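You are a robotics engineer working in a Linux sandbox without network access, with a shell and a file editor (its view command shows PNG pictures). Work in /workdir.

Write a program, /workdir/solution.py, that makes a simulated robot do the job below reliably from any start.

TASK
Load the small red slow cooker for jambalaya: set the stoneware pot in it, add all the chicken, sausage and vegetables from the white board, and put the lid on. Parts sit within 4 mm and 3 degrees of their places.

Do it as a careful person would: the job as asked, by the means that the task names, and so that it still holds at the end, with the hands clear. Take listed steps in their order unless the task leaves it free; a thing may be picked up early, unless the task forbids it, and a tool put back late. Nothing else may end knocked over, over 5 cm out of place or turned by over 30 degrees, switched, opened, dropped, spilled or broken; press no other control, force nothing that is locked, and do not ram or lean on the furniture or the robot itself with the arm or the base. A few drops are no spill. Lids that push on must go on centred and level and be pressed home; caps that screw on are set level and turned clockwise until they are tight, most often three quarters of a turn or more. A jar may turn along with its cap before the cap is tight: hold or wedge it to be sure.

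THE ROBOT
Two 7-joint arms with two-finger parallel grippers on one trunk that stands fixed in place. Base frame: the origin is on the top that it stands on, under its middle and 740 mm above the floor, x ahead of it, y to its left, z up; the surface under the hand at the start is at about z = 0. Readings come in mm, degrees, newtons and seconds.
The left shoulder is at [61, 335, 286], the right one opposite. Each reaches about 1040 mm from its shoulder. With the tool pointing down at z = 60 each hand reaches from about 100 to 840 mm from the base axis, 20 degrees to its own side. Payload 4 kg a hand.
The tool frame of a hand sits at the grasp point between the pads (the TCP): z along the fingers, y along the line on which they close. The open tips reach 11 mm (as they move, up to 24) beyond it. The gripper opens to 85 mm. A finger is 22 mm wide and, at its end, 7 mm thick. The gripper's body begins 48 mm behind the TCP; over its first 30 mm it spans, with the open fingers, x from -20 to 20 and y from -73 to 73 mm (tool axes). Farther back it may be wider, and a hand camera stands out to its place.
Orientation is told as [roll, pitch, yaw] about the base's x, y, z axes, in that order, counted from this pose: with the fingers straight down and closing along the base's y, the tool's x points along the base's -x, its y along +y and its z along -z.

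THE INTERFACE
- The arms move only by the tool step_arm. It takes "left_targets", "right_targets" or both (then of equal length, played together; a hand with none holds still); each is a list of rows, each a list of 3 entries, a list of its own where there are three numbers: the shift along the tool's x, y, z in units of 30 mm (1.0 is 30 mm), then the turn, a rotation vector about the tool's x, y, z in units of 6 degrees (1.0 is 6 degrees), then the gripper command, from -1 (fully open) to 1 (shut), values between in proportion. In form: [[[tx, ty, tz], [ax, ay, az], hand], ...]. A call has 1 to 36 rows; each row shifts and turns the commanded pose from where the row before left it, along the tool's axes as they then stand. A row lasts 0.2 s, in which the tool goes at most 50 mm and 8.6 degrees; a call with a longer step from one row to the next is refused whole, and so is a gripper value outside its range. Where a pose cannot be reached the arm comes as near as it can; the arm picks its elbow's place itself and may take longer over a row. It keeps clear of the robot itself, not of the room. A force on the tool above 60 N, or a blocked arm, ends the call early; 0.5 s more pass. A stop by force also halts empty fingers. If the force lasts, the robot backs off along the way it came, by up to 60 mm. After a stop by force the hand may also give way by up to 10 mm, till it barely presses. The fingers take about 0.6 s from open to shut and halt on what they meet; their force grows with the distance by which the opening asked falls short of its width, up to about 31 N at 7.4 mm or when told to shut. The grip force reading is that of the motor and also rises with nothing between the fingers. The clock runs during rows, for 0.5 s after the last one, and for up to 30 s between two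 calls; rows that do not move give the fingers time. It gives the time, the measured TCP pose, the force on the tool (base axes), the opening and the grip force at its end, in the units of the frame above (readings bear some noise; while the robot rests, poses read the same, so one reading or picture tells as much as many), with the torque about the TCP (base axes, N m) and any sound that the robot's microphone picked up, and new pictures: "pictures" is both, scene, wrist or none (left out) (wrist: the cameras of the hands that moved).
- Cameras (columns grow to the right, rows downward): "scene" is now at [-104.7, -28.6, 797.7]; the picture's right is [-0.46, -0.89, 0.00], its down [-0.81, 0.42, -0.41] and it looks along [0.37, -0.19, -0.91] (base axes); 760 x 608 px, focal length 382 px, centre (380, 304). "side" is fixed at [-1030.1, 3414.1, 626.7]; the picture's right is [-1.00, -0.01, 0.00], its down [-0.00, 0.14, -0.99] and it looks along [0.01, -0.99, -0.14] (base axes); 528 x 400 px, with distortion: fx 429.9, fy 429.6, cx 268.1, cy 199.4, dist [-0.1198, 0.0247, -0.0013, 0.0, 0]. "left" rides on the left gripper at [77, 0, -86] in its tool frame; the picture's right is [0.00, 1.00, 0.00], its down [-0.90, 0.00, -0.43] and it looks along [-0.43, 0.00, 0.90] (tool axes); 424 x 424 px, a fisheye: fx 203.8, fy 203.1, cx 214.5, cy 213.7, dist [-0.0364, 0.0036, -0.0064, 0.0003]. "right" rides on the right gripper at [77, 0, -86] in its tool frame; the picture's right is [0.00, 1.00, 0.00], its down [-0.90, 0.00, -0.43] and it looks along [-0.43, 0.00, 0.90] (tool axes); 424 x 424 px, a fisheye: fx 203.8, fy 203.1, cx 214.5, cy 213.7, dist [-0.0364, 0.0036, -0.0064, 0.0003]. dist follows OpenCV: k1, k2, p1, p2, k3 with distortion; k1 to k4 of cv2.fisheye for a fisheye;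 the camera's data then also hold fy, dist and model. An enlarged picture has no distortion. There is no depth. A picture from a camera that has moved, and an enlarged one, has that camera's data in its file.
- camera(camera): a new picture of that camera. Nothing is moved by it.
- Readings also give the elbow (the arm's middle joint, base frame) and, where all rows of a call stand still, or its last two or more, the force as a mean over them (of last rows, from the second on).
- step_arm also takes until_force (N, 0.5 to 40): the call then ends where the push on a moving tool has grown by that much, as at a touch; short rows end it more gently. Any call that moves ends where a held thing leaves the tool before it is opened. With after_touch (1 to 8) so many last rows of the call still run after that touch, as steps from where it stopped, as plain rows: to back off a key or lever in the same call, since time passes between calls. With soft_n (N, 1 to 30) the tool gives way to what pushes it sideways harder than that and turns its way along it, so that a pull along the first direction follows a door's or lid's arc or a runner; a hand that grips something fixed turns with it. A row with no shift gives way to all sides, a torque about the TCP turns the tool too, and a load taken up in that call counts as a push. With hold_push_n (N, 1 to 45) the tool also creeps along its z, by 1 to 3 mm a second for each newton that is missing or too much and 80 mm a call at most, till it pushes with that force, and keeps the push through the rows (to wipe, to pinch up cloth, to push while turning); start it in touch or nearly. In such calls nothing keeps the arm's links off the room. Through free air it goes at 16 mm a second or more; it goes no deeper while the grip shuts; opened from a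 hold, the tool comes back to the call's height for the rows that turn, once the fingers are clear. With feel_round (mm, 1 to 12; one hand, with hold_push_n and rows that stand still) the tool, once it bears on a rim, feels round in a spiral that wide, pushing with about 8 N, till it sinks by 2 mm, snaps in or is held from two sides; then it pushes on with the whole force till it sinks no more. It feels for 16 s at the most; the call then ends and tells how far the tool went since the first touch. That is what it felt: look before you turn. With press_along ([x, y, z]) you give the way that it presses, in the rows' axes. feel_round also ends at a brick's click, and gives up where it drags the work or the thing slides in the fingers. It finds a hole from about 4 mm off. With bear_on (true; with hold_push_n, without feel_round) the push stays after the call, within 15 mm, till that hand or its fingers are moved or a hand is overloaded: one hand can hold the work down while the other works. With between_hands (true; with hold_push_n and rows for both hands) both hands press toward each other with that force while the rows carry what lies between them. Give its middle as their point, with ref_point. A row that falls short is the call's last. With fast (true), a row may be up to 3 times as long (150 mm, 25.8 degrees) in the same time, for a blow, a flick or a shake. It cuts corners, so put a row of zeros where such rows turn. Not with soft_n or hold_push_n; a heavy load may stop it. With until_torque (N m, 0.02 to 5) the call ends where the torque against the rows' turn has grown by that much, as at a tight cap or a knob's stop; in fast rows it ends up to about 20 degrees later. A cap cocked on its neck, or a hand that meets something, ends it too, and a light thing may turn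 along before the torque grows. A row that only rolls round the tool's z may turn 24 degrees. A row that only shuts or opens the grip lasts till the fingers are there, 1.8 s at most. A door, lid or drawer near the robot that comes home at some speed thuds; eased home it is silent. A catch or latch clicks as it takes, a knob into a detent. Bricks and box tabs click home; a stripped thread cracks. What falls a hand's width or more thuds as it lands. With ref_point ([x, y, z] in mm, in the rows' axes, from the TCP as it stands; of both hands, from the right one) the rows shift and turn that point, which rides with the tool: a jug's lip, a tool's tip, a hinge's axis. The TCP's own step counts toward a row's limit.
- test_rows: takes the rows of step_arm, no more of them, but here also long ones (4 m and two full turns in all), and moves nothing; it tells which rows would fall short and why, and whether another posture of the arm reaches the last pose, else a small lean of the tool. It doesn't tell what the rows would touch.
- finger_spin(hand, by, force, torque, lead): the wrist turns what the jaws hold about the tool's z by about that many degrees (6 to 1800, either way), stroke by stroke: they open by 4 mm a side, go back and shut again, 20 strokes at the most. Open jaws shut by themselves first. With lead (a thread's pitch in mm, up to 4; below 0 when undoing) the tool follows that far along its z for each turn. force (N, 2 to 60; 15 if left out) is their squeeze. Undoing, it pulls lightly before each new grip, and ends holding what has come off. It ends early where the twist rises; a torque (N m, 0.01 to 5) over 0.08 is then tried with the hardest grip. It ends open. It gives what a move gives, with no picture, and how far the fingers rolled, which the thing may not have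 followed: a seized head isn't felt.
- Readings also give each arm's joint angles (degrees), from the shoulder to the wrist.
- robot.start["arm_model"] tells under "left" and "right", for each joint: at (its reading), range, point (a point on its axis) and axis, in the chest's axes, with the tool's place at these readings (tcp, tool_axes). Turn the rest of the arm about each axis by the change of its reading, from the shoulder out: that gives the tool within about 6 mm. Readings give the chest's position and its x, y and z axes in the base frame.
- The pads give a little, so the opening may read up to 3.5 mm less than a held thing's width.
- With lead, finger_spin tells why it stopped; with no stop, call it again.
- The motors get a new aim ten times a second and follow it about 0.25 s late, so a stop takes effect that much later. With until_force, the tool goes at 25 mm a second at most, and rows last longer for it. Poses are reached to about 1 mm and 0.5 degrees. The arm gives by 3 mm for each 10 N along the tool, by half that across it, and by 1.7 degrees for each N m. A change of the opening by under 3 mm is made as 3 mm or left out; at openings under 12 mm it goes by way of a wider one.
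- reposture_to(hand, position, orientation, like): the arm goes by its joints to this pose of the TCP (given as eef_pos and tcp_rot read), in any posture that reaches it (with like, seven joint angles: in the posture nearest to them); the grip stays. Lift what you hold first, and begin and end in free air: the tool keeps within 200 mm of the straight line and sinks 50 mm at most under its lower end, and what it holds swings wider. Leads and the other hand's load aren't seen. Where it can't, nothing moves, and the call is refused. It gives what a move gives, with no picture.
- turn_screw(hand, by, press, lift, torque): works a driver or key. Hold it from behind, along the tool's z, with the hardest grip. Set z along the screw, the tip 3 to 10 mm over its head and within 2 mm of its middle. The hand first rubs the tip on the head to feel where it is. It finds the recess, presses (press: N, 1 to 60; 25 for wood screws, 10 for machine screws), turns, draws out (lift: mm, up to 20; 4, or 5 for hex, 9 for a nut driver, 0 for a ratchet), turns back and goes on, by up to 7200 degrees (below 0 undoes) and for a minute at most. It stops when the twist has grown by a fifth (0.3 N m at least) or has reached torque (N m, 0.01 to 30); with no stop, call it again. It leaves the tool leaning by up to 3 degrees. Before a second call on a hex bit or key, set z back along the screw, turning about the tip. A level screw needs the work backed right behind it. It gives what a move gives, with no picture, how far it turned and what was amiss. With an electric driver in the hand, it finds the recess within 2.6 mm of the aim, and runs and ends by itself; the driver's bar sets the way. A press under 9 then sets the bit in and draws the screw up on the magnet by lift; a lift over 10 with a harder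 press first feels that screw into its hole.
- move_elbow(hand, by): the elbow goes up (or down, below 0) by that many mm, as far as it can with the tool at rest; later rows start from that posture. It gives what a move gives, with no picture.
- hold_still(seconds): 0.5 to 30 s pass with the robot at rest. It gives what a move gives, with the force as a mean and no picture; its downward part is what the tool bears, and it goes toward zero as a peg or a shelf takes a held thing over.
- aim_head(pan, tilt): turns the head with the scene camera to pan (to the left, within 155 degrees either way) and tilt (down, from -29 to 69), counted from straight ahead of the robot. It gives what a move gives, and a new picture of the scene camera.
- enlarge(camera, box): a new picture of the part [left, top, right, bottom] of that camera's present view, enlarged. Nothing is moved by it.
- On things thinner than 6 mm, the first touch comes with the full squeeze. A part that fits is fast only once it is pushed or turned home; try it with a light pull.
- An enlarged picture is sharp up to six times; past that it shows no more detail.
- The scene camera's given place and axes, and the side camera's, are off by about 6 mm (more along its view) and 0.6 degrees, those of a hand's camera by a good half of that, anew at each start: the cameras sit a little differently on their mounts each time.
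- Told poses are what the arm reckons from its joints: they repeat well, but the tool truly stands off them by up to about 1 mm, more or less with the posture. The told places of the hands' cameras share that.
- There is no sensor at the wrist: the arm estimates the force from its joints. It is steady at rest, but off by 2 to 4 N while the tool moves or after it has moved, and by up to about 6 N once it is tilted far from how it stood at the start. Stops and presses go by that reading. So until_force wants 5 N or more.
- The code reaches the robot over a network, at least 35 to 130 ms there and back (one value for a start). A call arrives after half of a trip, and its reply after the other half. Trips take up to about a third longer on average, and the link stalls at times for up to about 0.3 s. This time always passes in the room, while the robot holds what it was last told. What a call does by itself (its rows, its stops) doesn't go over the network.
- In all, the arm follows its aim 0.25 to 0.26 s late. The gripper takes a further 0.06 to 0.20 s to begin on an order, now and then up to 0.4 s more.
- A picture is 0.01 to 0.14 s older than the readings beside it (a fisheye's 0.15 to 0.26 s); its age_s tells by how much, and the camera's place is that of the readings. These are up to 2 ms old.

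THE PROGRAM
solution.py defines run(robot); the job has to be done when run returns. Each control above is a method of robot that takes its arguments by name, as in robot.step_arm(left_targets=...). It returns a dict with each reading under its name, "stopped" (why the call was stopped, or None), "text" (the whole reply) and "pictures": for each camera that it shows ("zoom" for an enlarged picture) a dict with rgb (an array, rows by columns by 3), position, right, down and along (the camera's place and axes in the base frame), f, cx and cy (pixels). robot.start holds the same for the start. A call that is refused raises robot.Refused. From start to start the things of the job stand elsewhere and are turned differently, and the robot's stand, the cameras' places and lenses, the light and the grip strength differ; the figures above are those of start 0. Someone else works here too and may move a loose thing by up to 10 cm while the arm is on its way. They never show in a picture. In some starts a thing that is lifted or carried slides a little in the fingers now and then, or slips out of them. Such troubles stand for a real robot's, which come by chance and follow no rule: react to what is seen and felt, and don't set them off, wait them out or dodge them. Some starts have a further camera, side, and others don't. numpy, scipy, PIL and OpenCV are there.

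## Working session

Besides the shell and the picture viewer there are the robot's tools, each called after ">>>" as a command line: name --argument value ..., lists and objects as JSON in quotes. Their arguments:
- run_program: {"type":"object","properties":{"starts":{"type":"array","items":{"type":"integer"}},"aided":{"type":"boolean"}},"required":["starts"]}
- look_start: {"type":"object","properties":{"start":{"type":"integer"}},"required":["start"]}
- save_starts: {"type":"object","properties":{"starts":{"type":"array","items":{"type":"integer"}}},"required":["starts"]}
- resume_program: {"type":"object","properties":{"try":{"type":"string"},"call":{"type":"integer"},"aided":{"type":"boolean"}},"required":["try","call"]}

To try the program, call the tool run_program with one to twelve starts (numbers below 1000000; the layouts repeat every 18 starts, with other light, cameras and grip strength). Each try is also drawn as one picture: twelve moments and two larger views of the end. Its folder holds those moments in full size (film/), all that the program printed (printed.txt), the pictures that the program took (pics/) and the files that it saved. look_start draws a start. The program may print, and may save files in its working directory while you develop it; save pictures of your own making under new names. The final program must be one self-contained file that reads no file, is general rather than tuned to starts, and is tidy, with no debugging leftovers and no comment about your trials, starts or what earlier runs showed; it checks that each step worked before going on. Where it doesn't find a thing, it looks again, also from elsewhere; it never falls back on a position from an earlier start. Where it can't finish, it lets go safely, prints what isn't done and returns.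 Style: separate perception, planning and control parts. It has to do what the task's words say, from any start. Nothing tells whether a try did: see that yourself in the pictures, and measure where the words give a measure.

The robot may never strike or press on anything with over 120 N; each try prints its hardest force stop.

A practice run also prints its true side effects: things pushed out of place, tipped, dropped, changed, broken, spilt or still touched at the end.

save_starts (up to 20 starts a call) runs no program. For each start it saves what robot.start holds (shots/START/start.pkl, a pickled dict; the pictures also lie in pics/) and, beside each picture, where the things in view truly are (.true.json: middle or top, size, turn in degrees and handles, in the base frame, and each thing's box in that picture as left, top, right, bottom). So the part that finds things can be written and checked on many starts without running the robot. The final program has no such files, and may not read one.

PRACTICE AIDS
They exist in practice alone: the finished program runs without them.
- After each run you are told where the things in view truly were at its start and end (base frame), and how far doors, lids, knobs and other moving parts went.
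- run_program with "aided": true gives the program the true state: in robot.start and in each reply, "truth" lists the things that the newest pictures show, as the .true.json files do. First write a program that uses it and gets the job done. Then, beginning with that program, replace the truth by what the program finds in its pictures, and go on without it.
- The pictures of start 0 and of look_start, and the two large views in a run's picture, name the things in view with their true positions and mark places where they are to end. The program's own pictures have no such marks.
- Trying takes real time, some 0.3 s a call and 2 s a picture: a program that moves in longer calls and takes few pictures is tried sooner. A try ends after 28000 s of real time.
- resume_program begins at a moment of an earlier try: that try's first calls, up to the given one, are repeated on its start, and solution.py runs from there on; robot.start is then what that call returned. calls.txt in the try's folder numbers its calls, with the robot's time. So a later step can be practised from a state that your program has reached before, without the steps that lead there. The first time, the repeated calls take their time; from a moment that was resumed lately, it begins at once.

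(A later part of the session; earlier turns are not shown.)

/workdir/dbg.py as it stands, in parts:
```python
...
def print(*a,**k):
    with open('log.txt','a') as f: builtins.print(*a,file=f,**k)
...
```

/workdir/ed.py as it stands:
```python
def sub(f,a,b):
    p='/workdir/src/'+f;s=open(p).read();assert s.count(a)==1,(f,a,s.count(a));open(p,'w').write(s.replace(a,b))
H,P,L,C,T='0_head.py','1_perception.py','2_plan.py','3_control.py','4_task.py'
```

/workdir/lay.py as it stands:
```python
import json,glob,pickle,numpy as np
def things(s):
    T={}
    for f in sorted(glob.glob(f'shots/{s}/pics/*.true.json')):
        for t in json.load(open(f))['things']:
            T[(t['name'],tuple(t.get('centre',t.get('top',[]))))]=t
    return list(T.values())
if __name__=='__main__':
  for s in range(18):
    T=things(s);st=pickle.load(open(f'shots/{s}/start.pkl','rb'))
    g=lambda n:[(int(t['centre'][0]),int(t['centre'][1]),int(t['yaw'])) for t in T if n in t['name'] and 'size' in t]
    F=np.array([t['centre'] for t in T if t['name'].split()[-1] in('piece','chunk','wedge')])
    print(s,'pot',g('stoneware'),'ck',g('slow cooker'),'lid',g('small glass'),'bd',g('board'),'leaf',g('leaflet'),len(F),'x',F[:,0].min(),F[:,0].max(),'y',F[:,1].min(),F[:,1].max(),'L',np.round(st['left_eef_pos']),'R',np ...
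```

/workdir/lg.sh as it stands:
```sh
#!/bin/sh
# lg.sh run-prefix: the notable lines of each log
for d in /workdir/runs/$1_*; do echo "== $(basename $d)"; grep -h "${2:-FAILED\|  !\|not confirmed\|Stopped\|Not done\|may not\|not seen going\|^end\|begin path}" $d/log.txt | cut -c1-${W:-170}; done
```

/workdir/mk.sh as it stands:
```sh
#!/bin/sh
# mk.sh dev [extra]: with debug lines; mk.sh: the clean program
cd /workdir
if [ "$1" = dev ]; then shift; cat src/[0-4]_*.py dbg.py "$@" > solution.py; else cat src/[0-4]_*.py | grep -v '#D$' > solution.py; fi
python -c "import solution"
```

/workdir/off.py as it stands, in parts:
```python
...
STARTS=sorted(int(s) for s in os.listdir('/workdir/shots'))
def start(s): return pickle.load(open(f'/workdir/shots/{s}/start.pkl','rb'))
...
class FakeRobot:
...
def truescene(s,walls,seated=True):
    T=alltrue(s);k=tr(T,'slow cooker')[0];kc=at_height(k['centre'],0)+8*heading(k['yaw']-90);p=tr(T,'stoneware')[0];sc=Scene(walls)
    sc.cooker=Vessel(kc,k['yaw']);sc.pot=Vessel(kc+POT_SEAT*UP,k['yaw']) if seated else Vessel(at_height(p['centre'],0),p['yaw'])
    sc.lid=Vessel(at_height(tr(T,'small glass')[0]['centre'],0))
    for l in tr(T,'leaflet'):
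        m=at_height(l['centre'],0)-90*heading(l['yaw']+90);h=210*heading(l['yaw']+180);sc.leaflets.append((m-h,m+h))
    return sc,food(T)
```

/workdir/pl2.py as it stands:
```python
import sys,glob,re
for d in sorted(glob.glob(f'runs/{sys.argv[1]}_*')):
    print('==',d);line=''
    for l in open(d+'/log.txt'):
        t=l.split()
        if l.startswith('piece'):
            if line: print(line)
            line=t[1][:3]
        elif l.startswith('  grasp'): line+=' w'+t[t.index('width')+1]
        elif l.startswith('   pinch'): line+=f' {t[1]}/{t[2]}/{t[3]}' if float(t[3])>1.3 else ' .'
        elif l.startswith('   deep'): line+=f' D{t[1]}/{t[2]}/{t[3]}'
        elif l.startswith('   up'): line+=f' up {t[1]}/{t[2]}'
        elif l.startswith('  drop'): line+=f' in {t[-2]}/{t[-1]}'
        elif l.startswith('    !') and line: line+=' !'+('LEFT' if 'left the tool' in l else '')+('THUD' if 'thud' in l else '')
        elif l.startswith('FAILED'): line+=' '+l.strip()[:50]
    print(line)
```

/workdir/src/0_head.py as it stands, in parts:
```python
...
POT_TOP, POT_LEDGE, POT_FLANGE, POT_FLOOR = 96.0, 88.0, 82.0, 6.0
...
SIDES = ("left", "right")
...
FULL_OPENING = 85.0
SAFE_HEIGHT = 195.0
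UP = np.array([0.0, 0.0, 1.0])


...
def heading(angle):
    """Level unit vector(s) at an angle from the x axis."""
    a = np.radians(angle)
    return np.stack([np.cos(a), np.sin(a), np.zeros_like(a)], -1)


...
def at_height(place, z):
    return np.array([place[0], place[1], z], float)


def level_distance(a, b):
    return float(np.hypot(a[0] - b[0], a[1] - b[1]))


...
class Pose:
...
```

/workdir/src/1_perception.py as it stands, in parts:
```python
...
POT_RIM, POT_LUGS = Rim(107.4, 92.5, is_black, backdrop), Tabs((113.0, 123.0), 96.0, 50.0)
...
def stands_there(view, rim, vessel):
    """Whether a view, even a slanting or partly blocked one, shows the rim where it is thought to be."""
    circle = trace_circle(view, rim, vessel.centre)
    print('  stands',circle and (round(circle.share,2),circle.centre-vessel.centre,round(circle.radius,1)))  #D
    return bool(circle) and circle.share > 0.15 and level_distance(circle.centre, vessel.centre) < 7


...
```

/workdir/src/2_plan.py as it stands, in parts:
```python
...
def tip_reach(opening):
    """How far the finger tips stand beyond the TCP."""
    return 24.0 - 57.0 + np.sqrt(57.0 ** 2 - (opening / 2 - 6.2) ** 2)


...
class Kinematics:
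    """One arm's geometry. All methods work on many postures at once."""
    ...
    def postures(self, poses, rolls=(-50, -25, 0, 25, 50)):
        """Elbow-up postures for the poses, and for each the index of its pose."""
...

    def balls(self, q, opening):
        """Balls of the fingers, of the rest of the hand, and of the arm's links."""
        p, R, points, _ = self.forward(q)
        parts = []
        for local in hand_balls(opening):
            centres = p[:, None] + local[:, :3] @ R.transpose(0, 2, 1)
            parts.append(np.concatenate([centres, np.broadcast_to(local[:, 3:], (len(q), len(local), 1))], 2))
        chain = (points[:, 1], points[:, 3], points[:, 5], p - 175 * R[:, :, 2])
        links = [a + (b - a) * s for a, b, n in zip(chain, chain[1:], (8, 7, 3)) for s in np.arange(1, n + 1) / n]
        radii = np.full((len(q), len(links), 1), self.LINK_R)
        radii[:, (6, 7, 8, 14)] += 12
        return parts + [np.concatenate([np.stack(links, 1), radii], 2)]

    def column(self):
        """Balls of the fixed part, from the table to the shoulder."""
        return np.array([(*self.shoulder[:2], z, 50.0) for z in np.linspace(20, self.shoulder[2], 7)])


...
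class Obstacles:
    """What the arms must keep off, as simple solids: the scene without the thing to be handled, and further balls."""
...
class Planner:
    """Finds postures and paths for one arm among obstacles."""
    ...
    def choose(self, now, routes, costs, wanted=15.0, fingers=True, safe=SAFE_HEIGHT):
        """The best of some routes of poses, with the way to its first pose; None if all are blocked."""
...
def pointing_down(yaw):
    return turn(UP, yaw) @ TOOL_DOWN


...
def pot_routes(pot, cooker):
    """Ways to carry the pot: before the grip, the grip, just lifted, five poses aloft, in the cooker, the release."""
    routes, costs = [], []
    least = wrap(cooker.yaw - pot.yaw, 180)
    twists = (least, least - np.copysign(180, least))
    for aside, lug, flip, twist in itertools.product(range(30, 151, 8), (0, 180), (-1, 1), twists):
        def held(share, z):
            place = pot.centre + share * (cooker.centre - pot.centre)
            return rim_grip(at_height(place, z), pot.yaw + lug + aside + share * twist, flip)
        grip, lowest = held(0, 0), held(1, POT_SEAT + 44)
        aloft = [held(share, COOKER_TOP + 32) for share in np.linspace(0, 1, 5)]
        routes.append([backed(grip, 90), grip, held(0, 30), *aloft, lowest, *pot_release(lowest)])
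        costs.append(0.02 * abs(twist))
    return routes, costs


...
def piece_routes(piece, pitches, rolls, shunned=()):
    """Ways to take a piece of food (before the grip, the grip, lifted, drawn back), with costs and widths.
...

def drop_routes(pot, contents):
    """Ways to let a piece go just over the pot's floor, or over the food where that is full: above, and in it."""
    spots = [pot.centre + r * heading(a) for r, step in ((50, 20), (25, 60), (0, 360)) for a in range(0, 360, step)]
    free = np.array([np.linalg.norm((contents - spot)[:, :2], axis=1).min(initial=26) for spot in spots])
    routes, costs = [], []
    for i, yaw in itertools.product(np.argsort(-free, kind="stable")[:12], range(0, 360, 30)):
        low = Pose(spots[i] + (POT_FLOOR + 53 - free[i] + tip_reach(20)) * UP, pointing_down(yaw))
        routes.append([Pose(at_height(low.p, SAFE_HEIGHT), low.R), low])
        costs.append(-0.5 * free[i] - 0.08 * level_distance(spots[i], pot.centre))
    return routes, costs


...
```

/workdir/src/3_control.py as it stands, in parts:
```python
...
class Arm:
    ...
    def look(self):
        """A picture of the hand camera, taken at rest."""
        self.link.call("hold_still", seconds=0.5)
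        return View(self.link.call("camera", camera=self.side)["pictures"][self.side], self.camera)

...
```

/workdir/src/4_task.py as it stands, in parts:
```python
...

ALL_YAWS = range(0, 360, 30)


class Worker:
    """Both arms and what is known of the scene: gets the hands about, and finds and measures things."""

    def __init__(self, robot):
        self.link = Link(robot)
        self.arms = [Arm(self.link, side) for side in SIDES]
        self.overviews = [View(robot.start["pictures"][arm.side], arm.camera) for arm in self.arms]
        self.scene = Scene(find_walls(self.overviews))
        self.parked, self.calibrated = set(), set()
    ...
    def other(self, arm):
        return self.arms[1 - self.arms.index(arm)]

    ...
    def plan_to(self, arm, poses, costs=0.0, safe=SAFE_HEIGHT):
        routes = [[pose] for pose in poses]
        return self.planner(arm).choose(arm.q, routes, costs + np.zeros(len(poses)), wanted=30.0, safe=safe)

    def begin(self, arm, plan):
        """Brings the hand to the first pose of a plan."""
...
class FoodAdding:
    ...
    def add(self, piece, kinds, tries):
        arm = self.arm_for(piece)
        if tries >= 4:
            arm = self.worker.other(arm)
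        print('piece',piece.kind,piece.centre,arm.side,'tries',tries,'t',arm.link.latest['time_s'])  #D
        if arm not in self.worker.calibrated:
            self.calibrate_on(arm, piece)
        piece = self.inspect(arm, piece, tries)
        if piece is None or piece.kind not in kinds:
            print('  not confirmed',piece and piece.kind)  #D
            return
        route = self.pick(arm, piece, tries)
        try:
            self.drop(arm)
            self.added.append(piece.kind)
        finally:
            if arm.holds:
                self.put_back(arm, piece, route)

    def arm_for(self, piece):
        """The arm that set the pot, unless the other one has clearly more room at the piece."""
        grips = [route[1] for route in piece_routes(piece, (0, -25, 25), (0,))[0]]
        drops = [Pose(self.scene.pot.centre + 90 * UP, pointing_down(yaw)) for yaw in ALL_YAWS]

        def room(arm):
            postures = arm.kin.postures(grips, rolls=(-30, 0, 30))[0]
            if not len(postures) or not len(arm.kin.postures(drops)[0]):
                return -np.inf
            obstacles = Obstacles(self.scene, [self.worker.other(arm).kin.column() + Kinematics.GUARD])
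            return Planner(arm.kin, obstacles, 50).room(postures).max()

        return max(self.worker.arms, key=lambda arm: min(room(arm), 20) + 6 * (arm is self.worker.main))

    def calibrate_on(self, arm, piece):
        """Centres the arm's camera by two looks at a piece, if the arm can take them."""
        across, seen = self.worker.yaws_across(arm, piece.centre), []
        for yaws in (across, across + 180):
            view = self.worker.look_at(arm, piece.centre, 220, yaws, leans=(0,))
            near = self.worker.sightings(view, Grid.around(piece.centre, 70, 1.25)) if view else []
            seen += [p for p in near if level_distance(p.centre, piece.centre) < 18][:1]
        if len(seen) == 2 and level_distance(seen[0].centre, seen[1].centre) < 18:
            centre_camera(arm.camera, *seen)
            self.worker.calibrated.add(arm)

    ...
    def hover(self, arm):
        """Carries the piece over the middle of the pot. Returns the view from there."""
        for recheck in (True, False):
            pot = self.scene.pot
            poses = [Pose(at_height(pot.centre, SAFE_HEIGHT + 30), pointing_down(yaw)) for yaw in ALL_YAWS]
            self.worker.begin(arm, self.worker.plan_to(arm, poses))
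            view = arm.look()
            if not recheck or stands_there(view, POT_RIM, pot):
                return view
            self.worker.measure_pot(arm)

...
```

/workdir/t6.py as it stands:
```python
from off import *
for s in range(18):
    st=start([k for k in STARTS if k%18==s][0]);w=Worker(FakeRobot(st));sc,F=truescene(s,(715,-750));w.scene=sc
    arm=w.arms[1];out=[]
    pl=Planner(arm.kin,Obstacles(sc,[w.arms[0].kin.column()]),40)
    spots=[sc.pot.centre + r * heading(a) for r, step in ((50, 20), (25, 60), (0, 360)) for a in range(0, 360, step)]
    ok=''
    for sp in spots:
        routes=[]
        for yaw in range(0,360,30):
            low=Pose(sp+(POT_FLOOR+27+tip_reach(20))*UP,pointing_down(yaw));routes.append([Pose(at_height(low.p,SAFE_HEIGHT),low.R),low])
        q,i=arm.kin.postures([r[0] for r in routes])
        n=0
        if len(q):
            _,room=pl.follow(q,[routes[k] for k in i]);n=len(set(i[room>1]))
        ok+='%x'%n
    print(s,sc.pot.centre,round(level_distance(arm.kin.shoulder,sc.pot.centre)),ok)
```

```bash
cd /workdir && python - <<'E'
from ed import *
sub(L,'((50, 20), (25, 60), (0, 360))','((44, 30), (22, 60), (0, 360))')
sub(L,'''    free = np.array([np.linalg.norm((contents - spot)[:, :2], axis=1).min(initial=26) for spot in spots])
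    routes, costs = [], []
    for i, yaw in itertools.product(np.argsort(-free, kind="stable")[:12], range(0, 360, 30)):
        low = Pose(spots[i] + (POT_FLOOR + 53 - free[i] + tip_reach(20)) * UP, pointing_down(yaw))
        routes.append([Pose(at_height(low.p, SAFE_HEIGHT), low.R), low])
        costs.append(-0.5 * free[i] - 0.08 * level_distance(spots[i], pot.centre))
''','''    routes, costs = [], []
    for spot, yaw in itertools.product(spots, range(0, 360, 30)):
        free = np.linalg.norm((contents - spot)[:, :2], axis=1).min(initial=26)
        low = Pose(spot + (POT_FLOOR + 53 - free + tip_reach(20)) * UP, pointing_down(yaw))
        routes.append([Pose(at_height(low.p, SAFE_HEIGHT), low.R), low])
        costs.append(-0.5 * free - 0.08 * level_distance(spot, pot.centre))
''')
E
sed -i 's/((50, 20), (25, 60)/((44, 30), (22, 60)/' t6.py; python t6.py | cut -c1-70; ./mk.sh dev
```

```text
0 [ 298. -190.   36.] 276 212222000222bbbbbbb
1 [ 348. -140.   36.] 345 212222212222bbbbbbb
2 [ 296.1 -392.    36. ] 244 122000000221aa000a0
3 [ 256.  -250.6   36. ] 211 1110000000000000000
4 [ 348. -290.   36.] 291 122222112222bbaabbb
5 [ 346. -290.   36.] 289 122222112222bbaabbb
6 [ 298. -240.   36.] 254 212220000022aba00aa
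7 [ 348. -190.   36.] 320 212222212222bbbbbbb
8 [ 348. -290.   36.] 291 122222112222bbaabbb
9 [ 348. -190.   36.] 320 212222212222bbbbbbb
10 [ 348. -290.   36.] 291 122222112222bbaabbb
11 [ 293.  -284.3   36. ] 237 112200000022aa00090
12 [ 332.  -135.6   36. ] 334 212222212222bbbbbbb
13 [ 302.  -291.8   36. ] 245 112200000022aa000a9
14 [ 343. -252.   36.] 293 222222112222cbbaaba
15 [ 348. -190.   36.] 320 212222212222bbbbbbb
16 [ 235.9 -101.    36. ] 289 221222211222bbbbaab
17 [ 232.7 -584.1   36. ] 307 222212222212bbbbbbb
```

>>> run_program --starts '[14,11,13,56]' --aided true

```text
start 14: the program ran to its end; ended at 1034 s after 663 calls; force stops 0; side effects: none; picture: runs/036_start14/film.png
truly, at the start (base frame, mm): small red slow cooker middle [351.0, -252.0, 59.0], turned -90.0 degrees; black stoneware pot middle [372.0, -535.0, 48.0], turned -10.0 degrees; chicken piece middle [272.0, 180.0, 18.0], turned 81.0 degrees; chicken piece middle [394.0, 28.0, 20.0], turned -76.0 degrees; tomato chunk middle [492.0, 76.0, 10.0], turned -117.0 degrees; tomato chunk middle [453.0, 135.0, 10.0], turned 8.0 degrees; celery piece middle [464.0, 189.0, 9.0], turned 45.0 degrees; celery piece middle [263.0, 81.0, 17.0], turned -60.0 degrees; bell pepper piece middle [106.0, 45.0, 9.0], turned -7.0 degrees; onion wedge middle [141.0, 198.0, 10.0], turned -101.0 degrees; sausage piece middle [216.0, 145.0, 20.0], turned 168.0 degrees; sausage piece middle [329.0, -23.0, 20.0], turned 23.0 degrees; sausage piece middle [175.0, -206.0, 12.0], turned 47.0 degrees; small glass lid middle [576.0, -102.0, 26.0], turned -99.0 degrees; small cooker dial middle [222.0, -251.0, 49.0], turned to 0.0 degrees (shut 0.0, open 180.0); shrimp platter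 leaflet middle [642.0, 235.0, 133.0], turned -90.0 degrees
truly, at the end (base frame, mm): small red slow cooker middle [351.0, -252.0, 59.0], turned -90.0 degrees; black stoneware pot middle [343.0, -251.0, 84.0], turned -90.0 degrees; chicken piece middle [315.0, -299.0, 54.0], turned 62.0 degrees; chicken piece middle [346.0, -208.0, 54.0], turned -84.0 degrees; tomato chunk middle [329.0, -233.0, 72.0], turned -103.0 degrees; tomato chunk middle [314.0, -193.0, 58.0], turned 28.0 degrees; celery piece middle [363.0, -252.0, 74.0], turned 90.0 degrees; celery piece middle [354.0, -290.0, 58.0], turned -98.0 degrees; bell pepper piece middle [310.0, -266.0, 51.0], turned 19.0 degrees; onion wedge middle [345.0, -247.0, 52.0], turned -153.0 degrees; sausage piece middle [381.0, -271.0, 54.0], turned 114.0 degrees; sausage piece middle [303.0, -226.0, 54.0], turned -7.0 degrees; sausage piece middle [384.0, -226.0, 54.0], turned -34.0 degrees; small glass lid middle [343.0, -250.0, 150.0], turned -99.0 degrees; cooked shrimp middle [269.0, 425.0, 16.0], turned -20.0 degrees; blue shrimp platter middle [368.0, 630.0, 12.0], turned -90.0 degrees
truly, parts that move: small cooker dial turns from 0 (shut) to 180 (open) degrees: 0 at the start, 0 to 0 on the way, 0 at the end

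start 11: the program ran to its end; ended at 1095 s after 696 calls; force stops 0; side effects: none; picture: runs/036_start11/film.png
truly, at the start (base frame, mm): small red slow cooker middle [301.0, -284.0, 59.0], turned -88.0 degrees; black stoneware pot middle [320.0, -592.0, 48.0], turned 9.0 degrees; chicken piece middle [177.0, -20.0, 20.0], turned -36.0 degrees; chicken piece middle [91.0, -160.0, 12.0], turned 8.0 degrees; tomato chunk middle [284.0, 2.0, 18.0], turned -97.0 degrees; tomato chunk middle [78.0, 105.0, 10.0], turned 113.0 degrees; celery piece middle [179.0, 107.0, 17.0], turned -8.0 degrees; celery piece middle [403.0, 116.0, 9.0], turned -156.0 degrees; bell pepper piece middle [240.0, 115.0, 17.0], turned -38.0 degrees; onion wedge middle [225.0, 51.0, 18.0], turned 173.0 degrees; sausage piece middle [3.0, 93.0, 12.0], turned 44.0 degrees; sausage piece middle [96.0, -36.0, 12.0], turned 49.0 degrees; sausage piece middle [425.0, 22.0, 12.0], turned 144.0 degrees; small glass lid middle [523.0, -157.0, 26.0], turned -90.0 degrees; jambalaya leaflet middle [584.0, -493.0, 133.0], turned -92.0 degrees; shrimp platter leaflet middle [592.0, 185.0, 133.0], turned -90.0 degrees
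truly, at the end (base frame, mm): small red slow cooker middle [301.0, -283.0, 59.0], turned -88.0 degrees; black stoneware pot middle [294.0, -284.0, 84.0], turned -88.0 degrees; chicken piece middle [317.0, -245.0, 54.0], turned -117.0 degrees; chicken piece middle [329.0, -293.0, 54.0], turned -29.0 degrees; tomato chunk middle [327.0, -268.0, 78.0], turned -68.0 degrees; tomato chunk middle [332.0, -229.0, 80.0], turned -144.0 degrees; celery piece middle [275.0, -322.0, 51.0], turned -61.0 degrees; celery piece middle [289.0, -241.0, 75.0], turned 73.0 degrees; bell pepper piece middle [351.0, -254.0, 58.0], turned -11.0 degrees; onion wedge middle [281.0, -264.0, 51.0], turned 135.0 degrees; sausage piece middle [322.0, -330.0, 54.0], turned -7.0 degrees; sausage piece middle [245.0, -299.0, 56.0], turned -117.0 degrees; small glass lid middle [294.0, -285.0, 150.0], turned -90.0 degrees; blue shrimp platter middle [318.0, 580.0, 12.0], turned -90.0 degrees; cooked shrimp middle [219.0, 375.0, 16.0], turned -20.0 degrees; small cooker dial middle [172.0, -288.0, 49.0], turned to 0.0 degrees (shut 0.0, open 180.0)
truly, parts that move: small cooker dial turns from 0 (shut) to 180 (open) degrees: 0 at the start, 0 to 0 on the way, 0 at the end

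start 13: the program ran to its end; ended at 906 s after 584 calls; force stops 0; side effects: none; picture: runs/036_start13/film.png
truly, at the start (base frame, mm): small red slow cooker middle [310.0, -291.0, 59.0], turned -84.0 degrees; black stoneware pot middle [387.0, -570.0, 48.0], turned 2.0 degrees; chicken piece middle [325.0, 147.0, 12.0], turned 179.0 degrees; chicken piece middle [81.0, -46.0, 12.0], turned 12.0 degrees; tomato chunk middle [129.0, 9.0, 10.0], turned 155.0 degrees; tomato chunk middle [414.0, 18.0, 14.0], turned -142.0 degrees; celery piece middle [100.0, -163.0, 9.0], turned -38.0 degrees; celery piece middle [353.0, -39.0, 17.0], turned 81.0 degrees; bell pepper piece middle [336.0, -92.0, 17.0], turned 75.0 degrees; onion wedge middle [411.0, -42.0, 15.0], turned -152.0 degrees; sausage piece middle [298.0, 83.0, 20.0], turned 105.0 degrees; sausage piece middle [85.0, 93.0, 12.0], turned -178.0 degrees; sausage piece middle [476.0, -6.0, 12.0], turned -52.0 degrees; small glass lid middle [582.0, -147.0, 26.0], turned 93.0 degrees; jambalaya leaflet middle [643.0, -478.0, 133.0], turned -89.0 degrees; small cooker dial middle [182.0, -304.0, 49.0], turned to 0.0 degrees (shut 0.0, open 180.0)
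truly, at the end (base frame, mm): small red slow cooker middle [310.0, -291.0, 59.0], turned -84.0 degrees; black stoneware pot middle [302.0, -291.0, 84.0], turned -84.0 degrees; chicken piece middle [302.0, -247.0, 54.0], turned 89.0 degrees; chicken piece middle [332.0, -300.0, 54.0], turned -33.0 degrees; tomato chunk middle [323.0, -250.0, 78.0], turned 165.0 degrees; celery piece middle [363.0, -288.0, 58.0], turned -83.0 degrees; celery piece middle [311.0, -312.0, 76.0], turned 88.0 degrees; bell pepper piece middle [333.0, -231.0, 58.0], turned 130.0 degrees; onion wedge middle [316.0, -275.0, 57.0], turned 127.0 degrees; sausage piece middle [341.0, -258.0, 56.0], turned 85.0 degrees; sausage piece middle [295.0, -288.0, 56.0], turned 133.0 degrees; small glass lid middle [303.0, -292.0, 150.0], turned 93.0 degrees; blue shrimp platter middle [368.0, 580.0, 12.0], turned -90.0 degrees; cooked shrimp middle [269.0, 375.0, 16.0], turned -20.0 degrees; small cooker dial middle [182.0, -304.0, 49.0], turned to 0.0 degrees (shut 0.0, open 180.0); cooked shrimp middle [360.0, 375.0, 16.0], turned -30.0 degrees
truly, parts that move: small cooker dial turns from 0 (shut) to 180 (open) degrees: 0 at the start, 0 to 0 on the way, 0 at the end

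start 56: the program ran to its end; ended at 1113 s after 696 calls; force stops 0; side effects: none; picture: runs/036_start56/film.png
truly, at the start (base frame, mm): small red slow cooker middle [304.0, -391.0, 59.0], turned -83.0 degrees; black stoneware pot middle [242.0, -705.0, 48.0], turned -7.0 degrees; chicken piece middle [112.0, -51.0, 12.0], turned 10.0 degrees; chicken piece middle [110.0, -236.0, 12.0], turned 31.0 degrees; tomato chunk middle [475.0, -31.0, 10.0], turned -91.0 degrees; tomato chunk middle [372.0, -9.0, 18.0], turned 81.0 degrees; celery piece middle [44.0, -160.0, 9.0], turned -65.0 degrees; celery piece middle [370.0, -81.0, 17.0], turned 139.0 degrees; bell pepper piece middle [286.0, -155.0, 17.0], turned -51.0 degrees; onion wedge middle [308.0, -76.0, 18.0], turned 137.0 degrees; sausage piece middle [289.0, -12.0, 20.0], turned -147.0 degrees; sausage piece middle [157.0, 42.0, 12.0], turned -97.0 degrees; sausage piece middle [217.0, -93.0, 20.0], turned -65.0 degrees; small glass lid middle [555.0, -243.0, 26.0], turned -90.0 degrees; shrimp platter leaflet middle [642.0, 85.0, 133.0], turned -90.0 degrees; cooked shrimp middle [449.0, 109.0, 16.0], turned -5.0 degrees
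truly, at the end (base frame, mm): small red slow cooker middle [304.0, -391.0, 59.0], turned -82.0 degrees; black stoneware pot middle [295.0, -392.0, 84.0], turned -82.0 degrees; tomato chunk middle [335.0, -415.0, 73.0], turned -120.0 degrees; tomato chunk middle [362.0, -392.0, 82.0], turned -172.0 degrees; celery piece middle [328.0, -372.0, 75.0], turned 122.0 degrees; bell pepper piece middle [351.0, -353.0, 58.0], turned 45.0 degrees; sausage piece middle [319.0, -391.0, 54.0], turned -176.0 degrees; sausage piece middle [318.0, -354.0, 54.0], turned -92.0 degrees; small glass lid middle [295.0, -392.0, 150.0], turned -90.0 degrees; small cooker dial middle [176.0, -408.0, 49.0], turned to 0.0 degrees (shut 0.0, open 180.0); blue shrimp platter middle [368.0, 480.0, 12.0], turned -90.0 degrees
truly, parts that move: small cooker dial turns from 0 (shut) to 180 (open) degrees: 0 at the start, 0 to 0 on the way, 0 at the end
```

```bash
cd /workdir && python pl2.py 036; ./lg.sh 036 "FAILED\|not confirmed\|Stopped\|Not done\|may not\|not seen going\|^end\|pot grip" | cut -c1-110
```

```text
== runs/036_start11
 FAILED put_in the pot is not where it was seen
chi w26 . 29.7/30.4/1.5 D25.9/29.3/8.7 in 29.3/8.4
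chi w29 . . 27.9/28.7/1.6 D24.2/28.1/9.4 in 28.1/9.5
sau w30 . 27.0/27.5/1.5 D23.0/26.7/9.6 in 26.7/9.5
sau w29 . . D22.8/26.4/9.5 in 26.4/9.8
sau w30 . D23.0/26.7/9.0 in 26.7/9.5
oni w27 . . 25.3/26.1/2.4 D21.6/26.1/12.0 in 26.1/11.6
pep w29 . 28.7/29.3/1.6 D24.8/28.4/10.2 in 28.1/8.5
cel w29 . . . D23.9/27.3/9.0 in 27.3/8.7
cel w29 28.2/28.7/1.4 D24.2/27.5/9.1 in 27.5/9.1
tom w31 . . 25.8/25.5/7.7 D25.8/25.5/0.1 !LEFT FAILED piece the piece has slipped from the finger
tom w34 . 28.8/29.3/1.8 D28.8/29.3/1.5 in 29.3/1.9
tom w30 . . D26.4/27.3/1.1 in 27.3/0.8
== runs/036_start13
chi w26 . . D24.8/28.1/10.3 in 28.1/10.1
chi w29 . 28.2/28.9/2.1 D24.4/27.7/11.4 in 27.7/11.1
sau w29 . 27.0/27.7/1.9 D23.2/26.2/10.9 in 26.2/10.2
sau w29 . 26.6/27.4/1.8 D22.9/26.2/10.5 in 26.2/11.0
sau w30 . . 26.8/27.7/1.7 D23.2/27.0/11.1 in 27.0/11.3
oni w25 30.0/30.0/1.5 D25.5/25.8/2.9 25.0/25.8/2.4 D21.3/25.8/14.1 in 25.8/13.6
pep w29 . 28.8/29.3/1.4 D24.8/28.5/11.0 in 28.1/9.7
cel w35 31.1/31.5/1.5 D27.0/30.4/10.2 in 30.4/10.6
cel w30 28.2/28.5/1.6 D24.0/27.4/10.4 in 27.4/10.7
tom w33 . . D30.5/31.2/1.1 in 31.2/0.6
tom w33 37.9/38.4/1.4 D37.9/38.4/1.7 FAILED piece the piece has slipped from the finger
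tom w36 31.1/31.2/1.5 D31.1/31.2/1.8 in 30.8/0.3
== runs/036_start14
chi w28 . 28.0/28.7/2.0 D24.2/27.5/16.6 in 27.5/16.6
chi w30 . . D24.2/27.5/16.4 in 27.5/16.2
sau w31 . . 26.8/27.5/2.2 D23.0/26.4/16.2 in 26.4/15.7
sau w29 . . D23.6/26.4/15.1 in 26.4/14.1
sau w30 . 27.2/27.5/1.8 D23.0/26.4/16.1 in 26.4/15.9
oni w26 . 25.1/26.0/2.8 D21.5/26.0/21.0 in 26.0/20.6
pep w29 27.6/28.1/1.5 D23.6/26.9/16.5 in 26.4/14.3
cel w29 26.0/26.4/1.4 D21.9/25.2/16.8 in 25.2/16.7
cel w31 . . . . D20.7/24.0/16.5 in 24.0/16.6
tom w30 . . . D26.4/27.2/0.7 in 27.2/1.2
tom w30 . . D28.2/28.4/1.3 FAILED piece the piece has slipped from the finger
tom w34 . . 29.2/29.6/1.5 D29.2/29.6/1.3 in 29.6/1.5
== runs/036_start56
chi w27 28.4/28.8/2.4 D24.3/27.5/17.2 FAILED piece there is no free way for the arm
chi w33 37.1/37.5/2.2 D33.0/36.5/13.9 FAILED piece there is no free way for the arm
chi w31 . 34.5/34.8/1.9 D30.3/33.5/15.8 FAILED piece there is no free way for the arm
chi w27 . . 28.0/28.8/2.3 D24.3/27.5/14.6 FAILED piece there is no free way for the arm
chi w30 . . . . . 30.6/31.2/2.5 D26.7/29.5/9.7 in 28.8/8.1
chi w28 28.5/28.8/2.0 D24.3/27.5/17.7 in 27.5/17.7
sau w29 27.4/27.5/1.6 D23.0/26.5/14.2 in 26.5/14.5
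sau w29 27.0/27.2/1.7 D22.7/26.0/17.3 in 26.0/18.2
sau w29 27.0/27.2/1.9 D22.7/26.5/17.1 in 26.5/16.9
oni w27 . D22.0/26.5/24.9 in 26.5/24.7
pep w29 . 28.5/29.2/2.0 D24.7/28.0/17.7 in 28.0/17.7
cel w34 31.2/31.5/1.5 D27.0/29.5/10.4 in 29.5/10.6
cel w28 . D24.0/27.2/14.1 in 27.2/14.5
tom w32 29.5/29.5/2.0 D29.5/29.5/1.8 in 29.5/1.2
tom w31 . D26.3/26.8/1.1 in 26.8/1.5
== 036_start11
FAILED put_in the pot is not where it was seen
pot grip 22.7 r 193.4 [436.5, -476.9, 63.6] [-23.5, 0.0, -55.7] err [1.  1.5] F [0.0, 1.2, 0.6] M [0.48, -1.04
FAILED piece the piece has slipped from the fingers
end 1095.2 ['chicken', 'chicken', 'sausage', 'sausage', 'sausage', 'onion', 'pepper', 'celery', 'celery', 'tom
== 036_start13
pot grip 27.7 r 91.8 [460.6, -524.0, 63.0] [-23.5, -0.1, -57.6] err [1.4 1.5] F [2.3, 0.9, 0.2] M [0.45, -1.03
FAILED piece the piece has slipped from the fingers
end 905.8 ['chicken', 'chicken', 'sausage', 'sausage', 'sausage', 'onion', 'pepper', 'celery', 'celery', 'toma
== 036_start14
pot grip 37.2 r 93.8 [451.1, -504.2, 62.8] [-24.0, -0.1, -69.7] err [1.3 1. ] F [1.8, 3.5, -0.4] M [-0.52, -0.
FAILED piece the piece has slipped from the fingers
end 1033.9 ['chicken', 'chicken', 'sausage', 'sausage', 'sausage', 'onion', 'pepper', 'celery', 'celery', 'tom
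== 036_start56
pot grip 38.9 r 97.6 [311.6, -650.6, 63.2] [-23.7, -0.1, -51.1] err [1.4 1.4] F [1.9, 0.1, 1.9] M [0.78, -0.92
FAILED piece there is no free way for the arm
FAILED piece there is no free way for the arm
FAILED piece there is no free way for the arm
FAILED piece there is no free way for the arm
end 1112.8 ['chicken', 'chicken', 'sausage', 'sausage', 'sausage', 'onion', 'pepper', 'celery', 'celery', 'tom
```

```bash
cd /workdir && grep -v "pinch\|feel" runs/036_start56/log.txt | sed -n '1,2p;20,62p' | cut -c1-200; grep -n "FAILED" runs/036_start56/log.txt | head -2; cat runs/036_start56/calls.txt | sed -n 85,120p | cut -c1-130
```

```text
SURVEY t 58.3 (785.0, -855.0) leaf [array([ 550., -120.,  550.,  300.]), array([ 530., -830.,  530., -410.]), array([ 408.,  703.,  552., 1097.])] ('cooker', array([ 301.2, -391. ,   -0. ])) ('pot', a
    11 celery(45,-151) celery(375,-74) chicken(108,-228) chicken(110,-44) onion(310,-67) pepper(286,-149) sausage(290,-13) sausage(216,-85) sausage(156,42) tomato(480,-24) tomato(373,-8)
  pot circle (0.8, array([ 296.3, -391.2,  128.5]), 108.1)
  yaw 98.0 [ 0.5 -0.3]
  pot [ 296.3 -391.2   36. ] 98.1 TRUE black stoneware pot err [1.3 0.8] z [36.0, 132.0] yaw -82.0 tilt 0 yawerr 0.1
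align 1.1 0.5
piece chicken [ 108. -228.   15.] left tries 0 t 138.4
  begin path 0 score 3.0 None l 167.3 [166.1, -202.3, 90.9] [0.2, 42.1, 30.0] err [0.8 0.2] F [0.7, -1.6, 1.8] M [0.23, -0.01, 0.08] w 50.5 q [ 24  68 -64  90  21  43  74]
  grasp [ 109.6 -234.3   15. ] slant 2 score 3.0 width 27 tcp [ 117.2 -230.    27.6] lean 42
  piece [ 109.6 -234.3   15. ] None TRUE chicken piece err [-0.4  1.7] z [0.0, 25.0] yaw 31.0 tilt 0
   deep 24.3 27.5 17.2
FAILED piece there is no free way for the arm
piece chicken [ 109.6 -234.3   15. ] left tries 1 t 200.1
  grasp [ 108.8 -232.4   15. ] slant 12 score 3.3 width 33 tcp [ 108.4 -227.2   28.8] lean 24
  piece [ 108.8 -232.4   15. ] None TRUE chicken piece err [-0.2  1.6] z [0.0, 25.0] yaw 30.0 tilt 0
   deep 33.0 36.5 13.9
FAILED piece there is no free way for the arm
piece chicken [ 108.8 -232.4   15. ] left tries 2 t 242.1
  begin path 0 score 2.0 None l 261.7 [141.1, -175.7, 91.6] [0.2, 41.9, 60.1] err [0.8 0.2] F [1.4, -1.1, 1.3] M [0.22, 0.15, -0.2] w 51.2 q [ 27  51 -50 119 -55   0 118]
  grasp [ 108.  -232.2   15. ] slant 12 score 2.0 width 31 tcp [ 112.6 -224.8   27.6] lean 42
  piece [ 108.  -232.2   15. ] None TRUE chicken piece err [-0.   1.8] z [0.0, 25.0] yaw 31.0 tilt 0
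   deep 30.3 33.5 15.8
FAILED piece there is no free way for the arm
piece chicken [ 108.  -232.2   15. ] left tries 3 t 288.3
  begin path 0 score -0.9 None l 306.3 [163.2, -199.3, 91.1] [0.3, 42.1, 30.0] err [0.5 0.3] F [0.0, -0.7, 2.5] M [0.12, -0.04, -0.18] w 50.5 q [ 44  51 -20  92 -37  48 120]
  grasp [ 106.3 -231.5   15. ] slant 0 score -0.9 width 27 tcp [ 113.9 -227.4   27.6] lean 42
  piece [ 106.3 -231.5   15. ] None TRUE chicken piece err [-0.7  1.5] z [0.0, 25.0] yaw 32.0 tilt 0
   deep 24.3 27.5 14.6
FAILED piece there is no free way for the arm
piece chicken [ 106.3 -231.5   15. ] right tries 4 t 345.5
  begin path 0 score -2.3 None r 372.5 [170.7, -213.4, 93.4] [9.9, -42.2, -179.9] err [0.4 0.2] F [1.9, -2.1, 2.3] M [0.23, -0.22, -0.25] w 50.5 q [ 33  38   7 124 -14  62 -11]
  grasp [ 106.2 -229.9   15. ] slant 11 score -2.3 width 30 tcp [ 114.7 -228.    31.6] lean 43
  piece [ 106.2 -229.9   15. ] None TRUE chicken piece err [0.2 1.1] z [0.0, 25.0] yaw 30.0 tilt 0
   deep 26.7 29.5 9.7
  stands (0.35, array([ 4.2, -1. , 92.5]), 107.2)
  drop [44.   0.  56.9] score 24.2 contents 104 w 28.8 8.1
piece chicken [110.2 -44.4  15. ] right tries 0 t 422.3
  grasp [112.  -50.8  15. ] slant 2 score 8.3 width 28 tcp [114.6 -51.9  28.1] lean 12
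  piece [112.  -50.8  15. ] None TRUE chicken piece err [-0.   0.2] z [0.0, 25.0] yaw 10.0 tilt 0
   deep 24.3 27.5 17.7
  stands (0.43, array([ 0.1, -3.6, 92.5]), 107.5)
  drop [  0.  -44.   56.9] score 23.9 contents 87 w 27.5 17.7
piece sausage [219.9 -94.3  15. ] right tries 0 t 477.3
  grasp [216.7 -91.8  15. ] slant 1 score 11.1 width 29 tcp [216.8 -91.8  34.4] lean 0
  piece [216.7 -91.8  15. ] None TRUE sausage piece err [-0.3  1.2] z [8.0, 32.0] yaw -65.0 tilt 0
33:FAILED piece there is no free way for the arm
40:FAILED piece there is no free way for the arm
85 156.8 s hold_still
86 156.9 s camera
87 159.0 s step_arm
88 160.1 s hold_still
89 160.1 s camera
90 161.5 s step_arm
91 167.3 s step_arm
92 168.3 s hold_still
93 168.4 s camera
94 169.8 s step_arm
95 172.2 s step_arm
96 173.7 s step_arm
97 175.1 s step_arm
98 176.4 s step_arm
99 177.8 s step_arm
100 179.2 s step_arm
101 180.7 s step_arm
102 182.1 s step_arm
103 183.4 s step_arm
104 184.8 s step_arm
105 186.2 s step_arm
106 187.2 s hold_still
107 188.3 s hold_still
108 189.4 s step_arm
109 191.8 s step_arm
110 194.2 s step_arm
111 196.8 s step_arm
112 198.3 s step_arm
113 200.1 s step_arm
114 201.7 s step_arm
115 204.4 s reposture_to
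116 205.7 s step_arm
117 206.8 s hold_still
118 206.8 s camera
119 209.9 s step_arm
120 211.0 s hold_still
```

```bash
cd /workdir && cat t3.py; sed -n 76,85p runs/036_start56/calls.txt; python - <<'E'
import cv2,glob
fs=sorted(glob.glob('runs/036_start56/film/*'));print(fs)
E
```

```text
from off import *
sc,F=truescene(8,(750,-750));st=start(8);K={h:Kinematics(st,h) for h in SIDES}
kl=K['left'];ql=kl.postures([Pose(at_height(kl.shoulder+290*heading(90),330),pointing_down(270))])[0][2]
body=[kl.column()]+[p[0] for p in kl.balls(ql[None],50)]
P=Planner(K['right'],Obstacles(sc,body),28)
poses=[[Pose(at_height(sc.pot.centre,SAFE_HEIGHT+30),pointing_down(y))] for y in range(0,360,30)]
for q in ([117,28,44,128,-8,53,-142],[118,26,44,122,-13,48,-127]):
    q=np.array(q,float);here=P.kin.pose(q)
    print('room now',P.room(q[None]))
    for dz in (10,20,40,60,80): print(dz,*P.follow(q[None],[[here.shifted(dz*UP)]]))
    t=time.time();pl=P.choose(q,poses,np.zeros(12),wanted=30);print(pl and (pl.score,pl.path),time.time()-t)
    g,_=P.kin.postures([p[0] for p in poses]);g=g[np.argsort(np.abs(g-q).max(1))][:5];print(g)
    for a in g: t=time.time();print(P.path(q,a),time.time()-t)
76 137.3 s step_arm
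77 138.4 s hold_still
78 138.5 s camera
79 144.6 s step_arm
80 147.0 s reposture_to
81 149.3 s reposture_to
82 152.3 s reposture_to
83 154.6 s reposture_to
84 155.8 s step_arm
85 156.8 s hold_still
['runs/036_start56/film/00_0s.png', 'runs/036_start56/film/01_40s.png', 'runs/036_start56/film/02_85s.png', 'runs/036_start56/film/03_138s.png', 'runs/036_start56/film/04_197s.png', 'runs/036_start56/film/05_276s.png', 'runs/036_start56/film/06_382s.png', 'runs/036_start56/film/07_527s.png', 'runs/036_start56/film/08_687s.png', 'runs/036_start56/film/09_846s.png', 'runs/036_start56/film/10_992s.png', 'runs/036_start56/film/11_1113s.png']
```

```bash
cd /workdir && cat > t7.py <<'E'
from off import *
sc,F=truescene(2,(785,-855));st=start(2);K={h:Kinematics(st,h) for h in SIDES}
kr=K['right']
poses=[[Pose(at_height(sc.pot.centre,SAFE_HEIGHT+30),pointing_down(y))] for y in range(0,360,30)]
for az in (-90,-60,-30):
    qs=kr.postures([Pose(at_height(kr.shoulder+290*heading(az),330),pointing_down(az+180))])[0]
    qr=qs[len(qs)//2]
    body=np.vstack([kr.column()]+[p[0] for p in kr.balls(qr[None],50)])
    P=Planner(K['left'],Obstacles(sc,[body+Kinematics.GUARD]),28)
    g,i=P.kin.postures([p[0] for p in poses]);print(az,qr,len(g),np.sort(P.room(g))[::-1][:6])
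    q=np.array([24,68,-64,90,21,43,74.])
    pl=P.choose(q,poses,np.zeros(12),wanted=30);print(pl and (pl.score,pl.path))
print(K['left'].shoulder,K['left'].upper,K['left'].fore,K['left'].hand)
for z in (90,150,195,225): print(z,len(K['left'].postures([Pose(at_height(sc.pot.centre,z),pointing_down(y)) for y in range(0,360,30)])[0]))
E
python t7.py
```

```text
-90 [-90.1  -2.3   0.1 104.6   0.   77.7   0.3] 0 []
None
-60 [-60.1  -2.3   0.1 104.6   0.   77.7   0.3] 0 []
None
-30 [-30.1  -2.3   0.1 104.6   0.   77.7   0.3] 0 []
None
[ 60. 330. 286.] 420.77520165153305 314.3941144812618 309.50022445587024
90 0
150 0
195 0
225 0
```

```bash
cd /workdir && python - <<'E'
from ed import *
s=open('src/4_task.py').read()
a=s.index('    def arm_for(self');b=s.index('    def calibrate_on')
s=s[:a]+'''    def arms_for(self, piece):
        """The arms that reach the pot, best first: the one that set it, unless the other is clearly better placed."""
        grips = [route[1] for route in piece_routes(piece, (0, -25, 25), (0,))[0]]
        drops = [route[1] for route in drop_routes(self.scene.pot, np.zeros((0, 3)))[0]]

        def merit(arm):
            postures = arm.kin.postures(grips, rolls=(-30, 0, 30))[0]
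            obstacles = Obstacles(self.scene, [self.worker.other(arm).kin.column() + Kinematics.GUARD])
            room = Planner(arm.kin, obstacles, 50).room(postures).max() if len(postures) else -np.inf
            return np.clip(room, -20, 20) + 10 * arm.kin.reaches(drops).mean() + 6 * (arm is self.worker.main)

        able = [arm for arm in self.worker.arms if arm.kin.reaches(hover_poses(self.scene.pot)).mean() > 0.3]
        return sorted(able or self.worker.arms, key=merit, reverse=True)

'''+s[b:]
open('src/4_task.py','w').write(s)
sub(T,'''        arm = self.arm_for(piece)
        if tries >= 4:
            arm = self.worker.other(arm)
''','''        arm = self.arms_for(piece)[-1 if tries in (3, 4) else 0]
''')
sub(T,'''            pot = self.scene.pot
            poses = [Pose(at_height(pot.centre, SAFE_HEIGHT + 30), pointing_down(yaw)) for yaw in ALL_YAWS]
            self.worker.begin(arm, self.worker.plan_to(arm, poses))
            view = arm.look()
            if not recheck or stands_there(view, POT_RIM, pot):''','''            self.worker.begin(arm, self.worker.plan_to(arm, hover_poses(self.scene.pot)))
            view = arm.look()
            if not recheck or stands_there(view, POT_RIM, self.scene.pot):''')
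sub(L,'''def drop_routes(pot''','''def hover_poses(pot):
    """Poses high over the middle of the pot."""
    return [Pose(at_height(pot.centre, SAFE_HEIGHT + 30), pointing_down(yaw)) for yaw in ALL_YAWS]


def drop_routes(pot''')
sub(L,'itertools.product(spots, range(0, 360, 30))','itertools.product(spots, ALL_YAWS)')
sub(L,'''    def balls(self, q, opening):''','''    def reaches(self, poses):
        """Which of the poses some posture reaches."""
        return np.isin(np.arange(len(poses)), self.postures(poses)[1])

    def balls(self, q, opening):''')
sub(T,'''ALL_YAWS = range(0, 360, 30)


class Worker''','''class Worker''')
sub(H,'''SAFE_HEIGHT = 195.0
''','''SAFE_HEIGHT = 195.0
ALL_YAWS = range(0, 360, 30)
''')
E
cat > t7.py <<'E'
from off import *
for s in range(18):
    st=start([k for k in STARTS if k%18==s][0]);w=Worker(FakeRobot(st));sc,F=truescene(s,(715,-750))
    drops=[r[1] for r in drop_routes(sc.pot,np.zeros((0,3)))[0]];t=time.time()
    print(s,[(round(a.kin.reaches(hover_poses(sc.pot)).mean(),2),round(a.kin.reaches(drops).mean(),2)) for a in w.arms],round(time.time()-t,2))
E
python t7.py | sed 's/np.float64//g'; grep -B12 -A1 "FAILED piece the piece has slipped" runs/036_start1[34]/log.txt | grep "grasp\|TRUE" | cut -c1-200
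```

```text
0 [((0.92), (0.99)), ((0.92), (0.84))] 0.03
1 [((0.92), (0.99)), ((0.92), (1.0))] 0.03
2 [((0.0), (0.09)), ((0.83), (0.52))] 0.03
3 [((1.0), (1.0)), ((0.92), (0.15))] 0.03
4 [((0.92), (0.82)), ((0.83), (0.99))] 0.03
5 [((0.92), (0.82)), ((0.83), (0.99))] 0.03
6 [((0.92), (0.97)), ((0.83), (0.63))] 0.03
7 [((0.92), (0.96)), ((0.92), (1.0))] 0.03
8 [((0.92), (0.82)), ((0.83), (0.99))] 0.03
9 [((0.92), (0.96)), ((0.92), (1.0))] 0.03
10 [((0.92), (0.82)), ((0.83), (0.99))] 0.03
11 [((0.92), (0.95)), ((0.83), (0.46))] 0.03
12 [((0.92), (1.0)), ((0.92), (1.0))] 0.03
13 [((0.92), (0.94)), ((0.83), (0.51))] 0.03
14 [((0.92), (0.93)), ((0.83), (0.99))] 0.03
15 [((0.92), (0.96)), ((0.92), (1.0))] 0.03
16 [((1.0), (1.0)), ((0.83), (0.99))] 0.03
17 [((0.0), (0.0)), ((0.92), (1.0))] 0.03
runs/036_start13/log.txt-  grasp [412.6  20.1  15. ] slant 1 score 11.0 width 33 tcp [412.4  20.5  26.4] lean 0
runs/036_start13/log.txt-  piece [412.6  20.1  15. ] None TRUE tomato chunk err [-0.4  0.1] z [-2.0, 30.0] yaw -149.0 tilt 19
runs/036_start14/log.txt-  grasp [453.2 133.6  15. ] slant 1 score 10.4 width 30 tcp [453.2 133.3  26.4] lean 0
runs/036_start14/log.txt-  piece [453.2 133.6  15. ] None TRUE tomato chunk err [ 0.2 -1.4] z [0.0, 21.0] yaw 8.0 tilt 0
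```

```bash
cd /workdir && ./mk.sh dev
```

```text
(no output)
```

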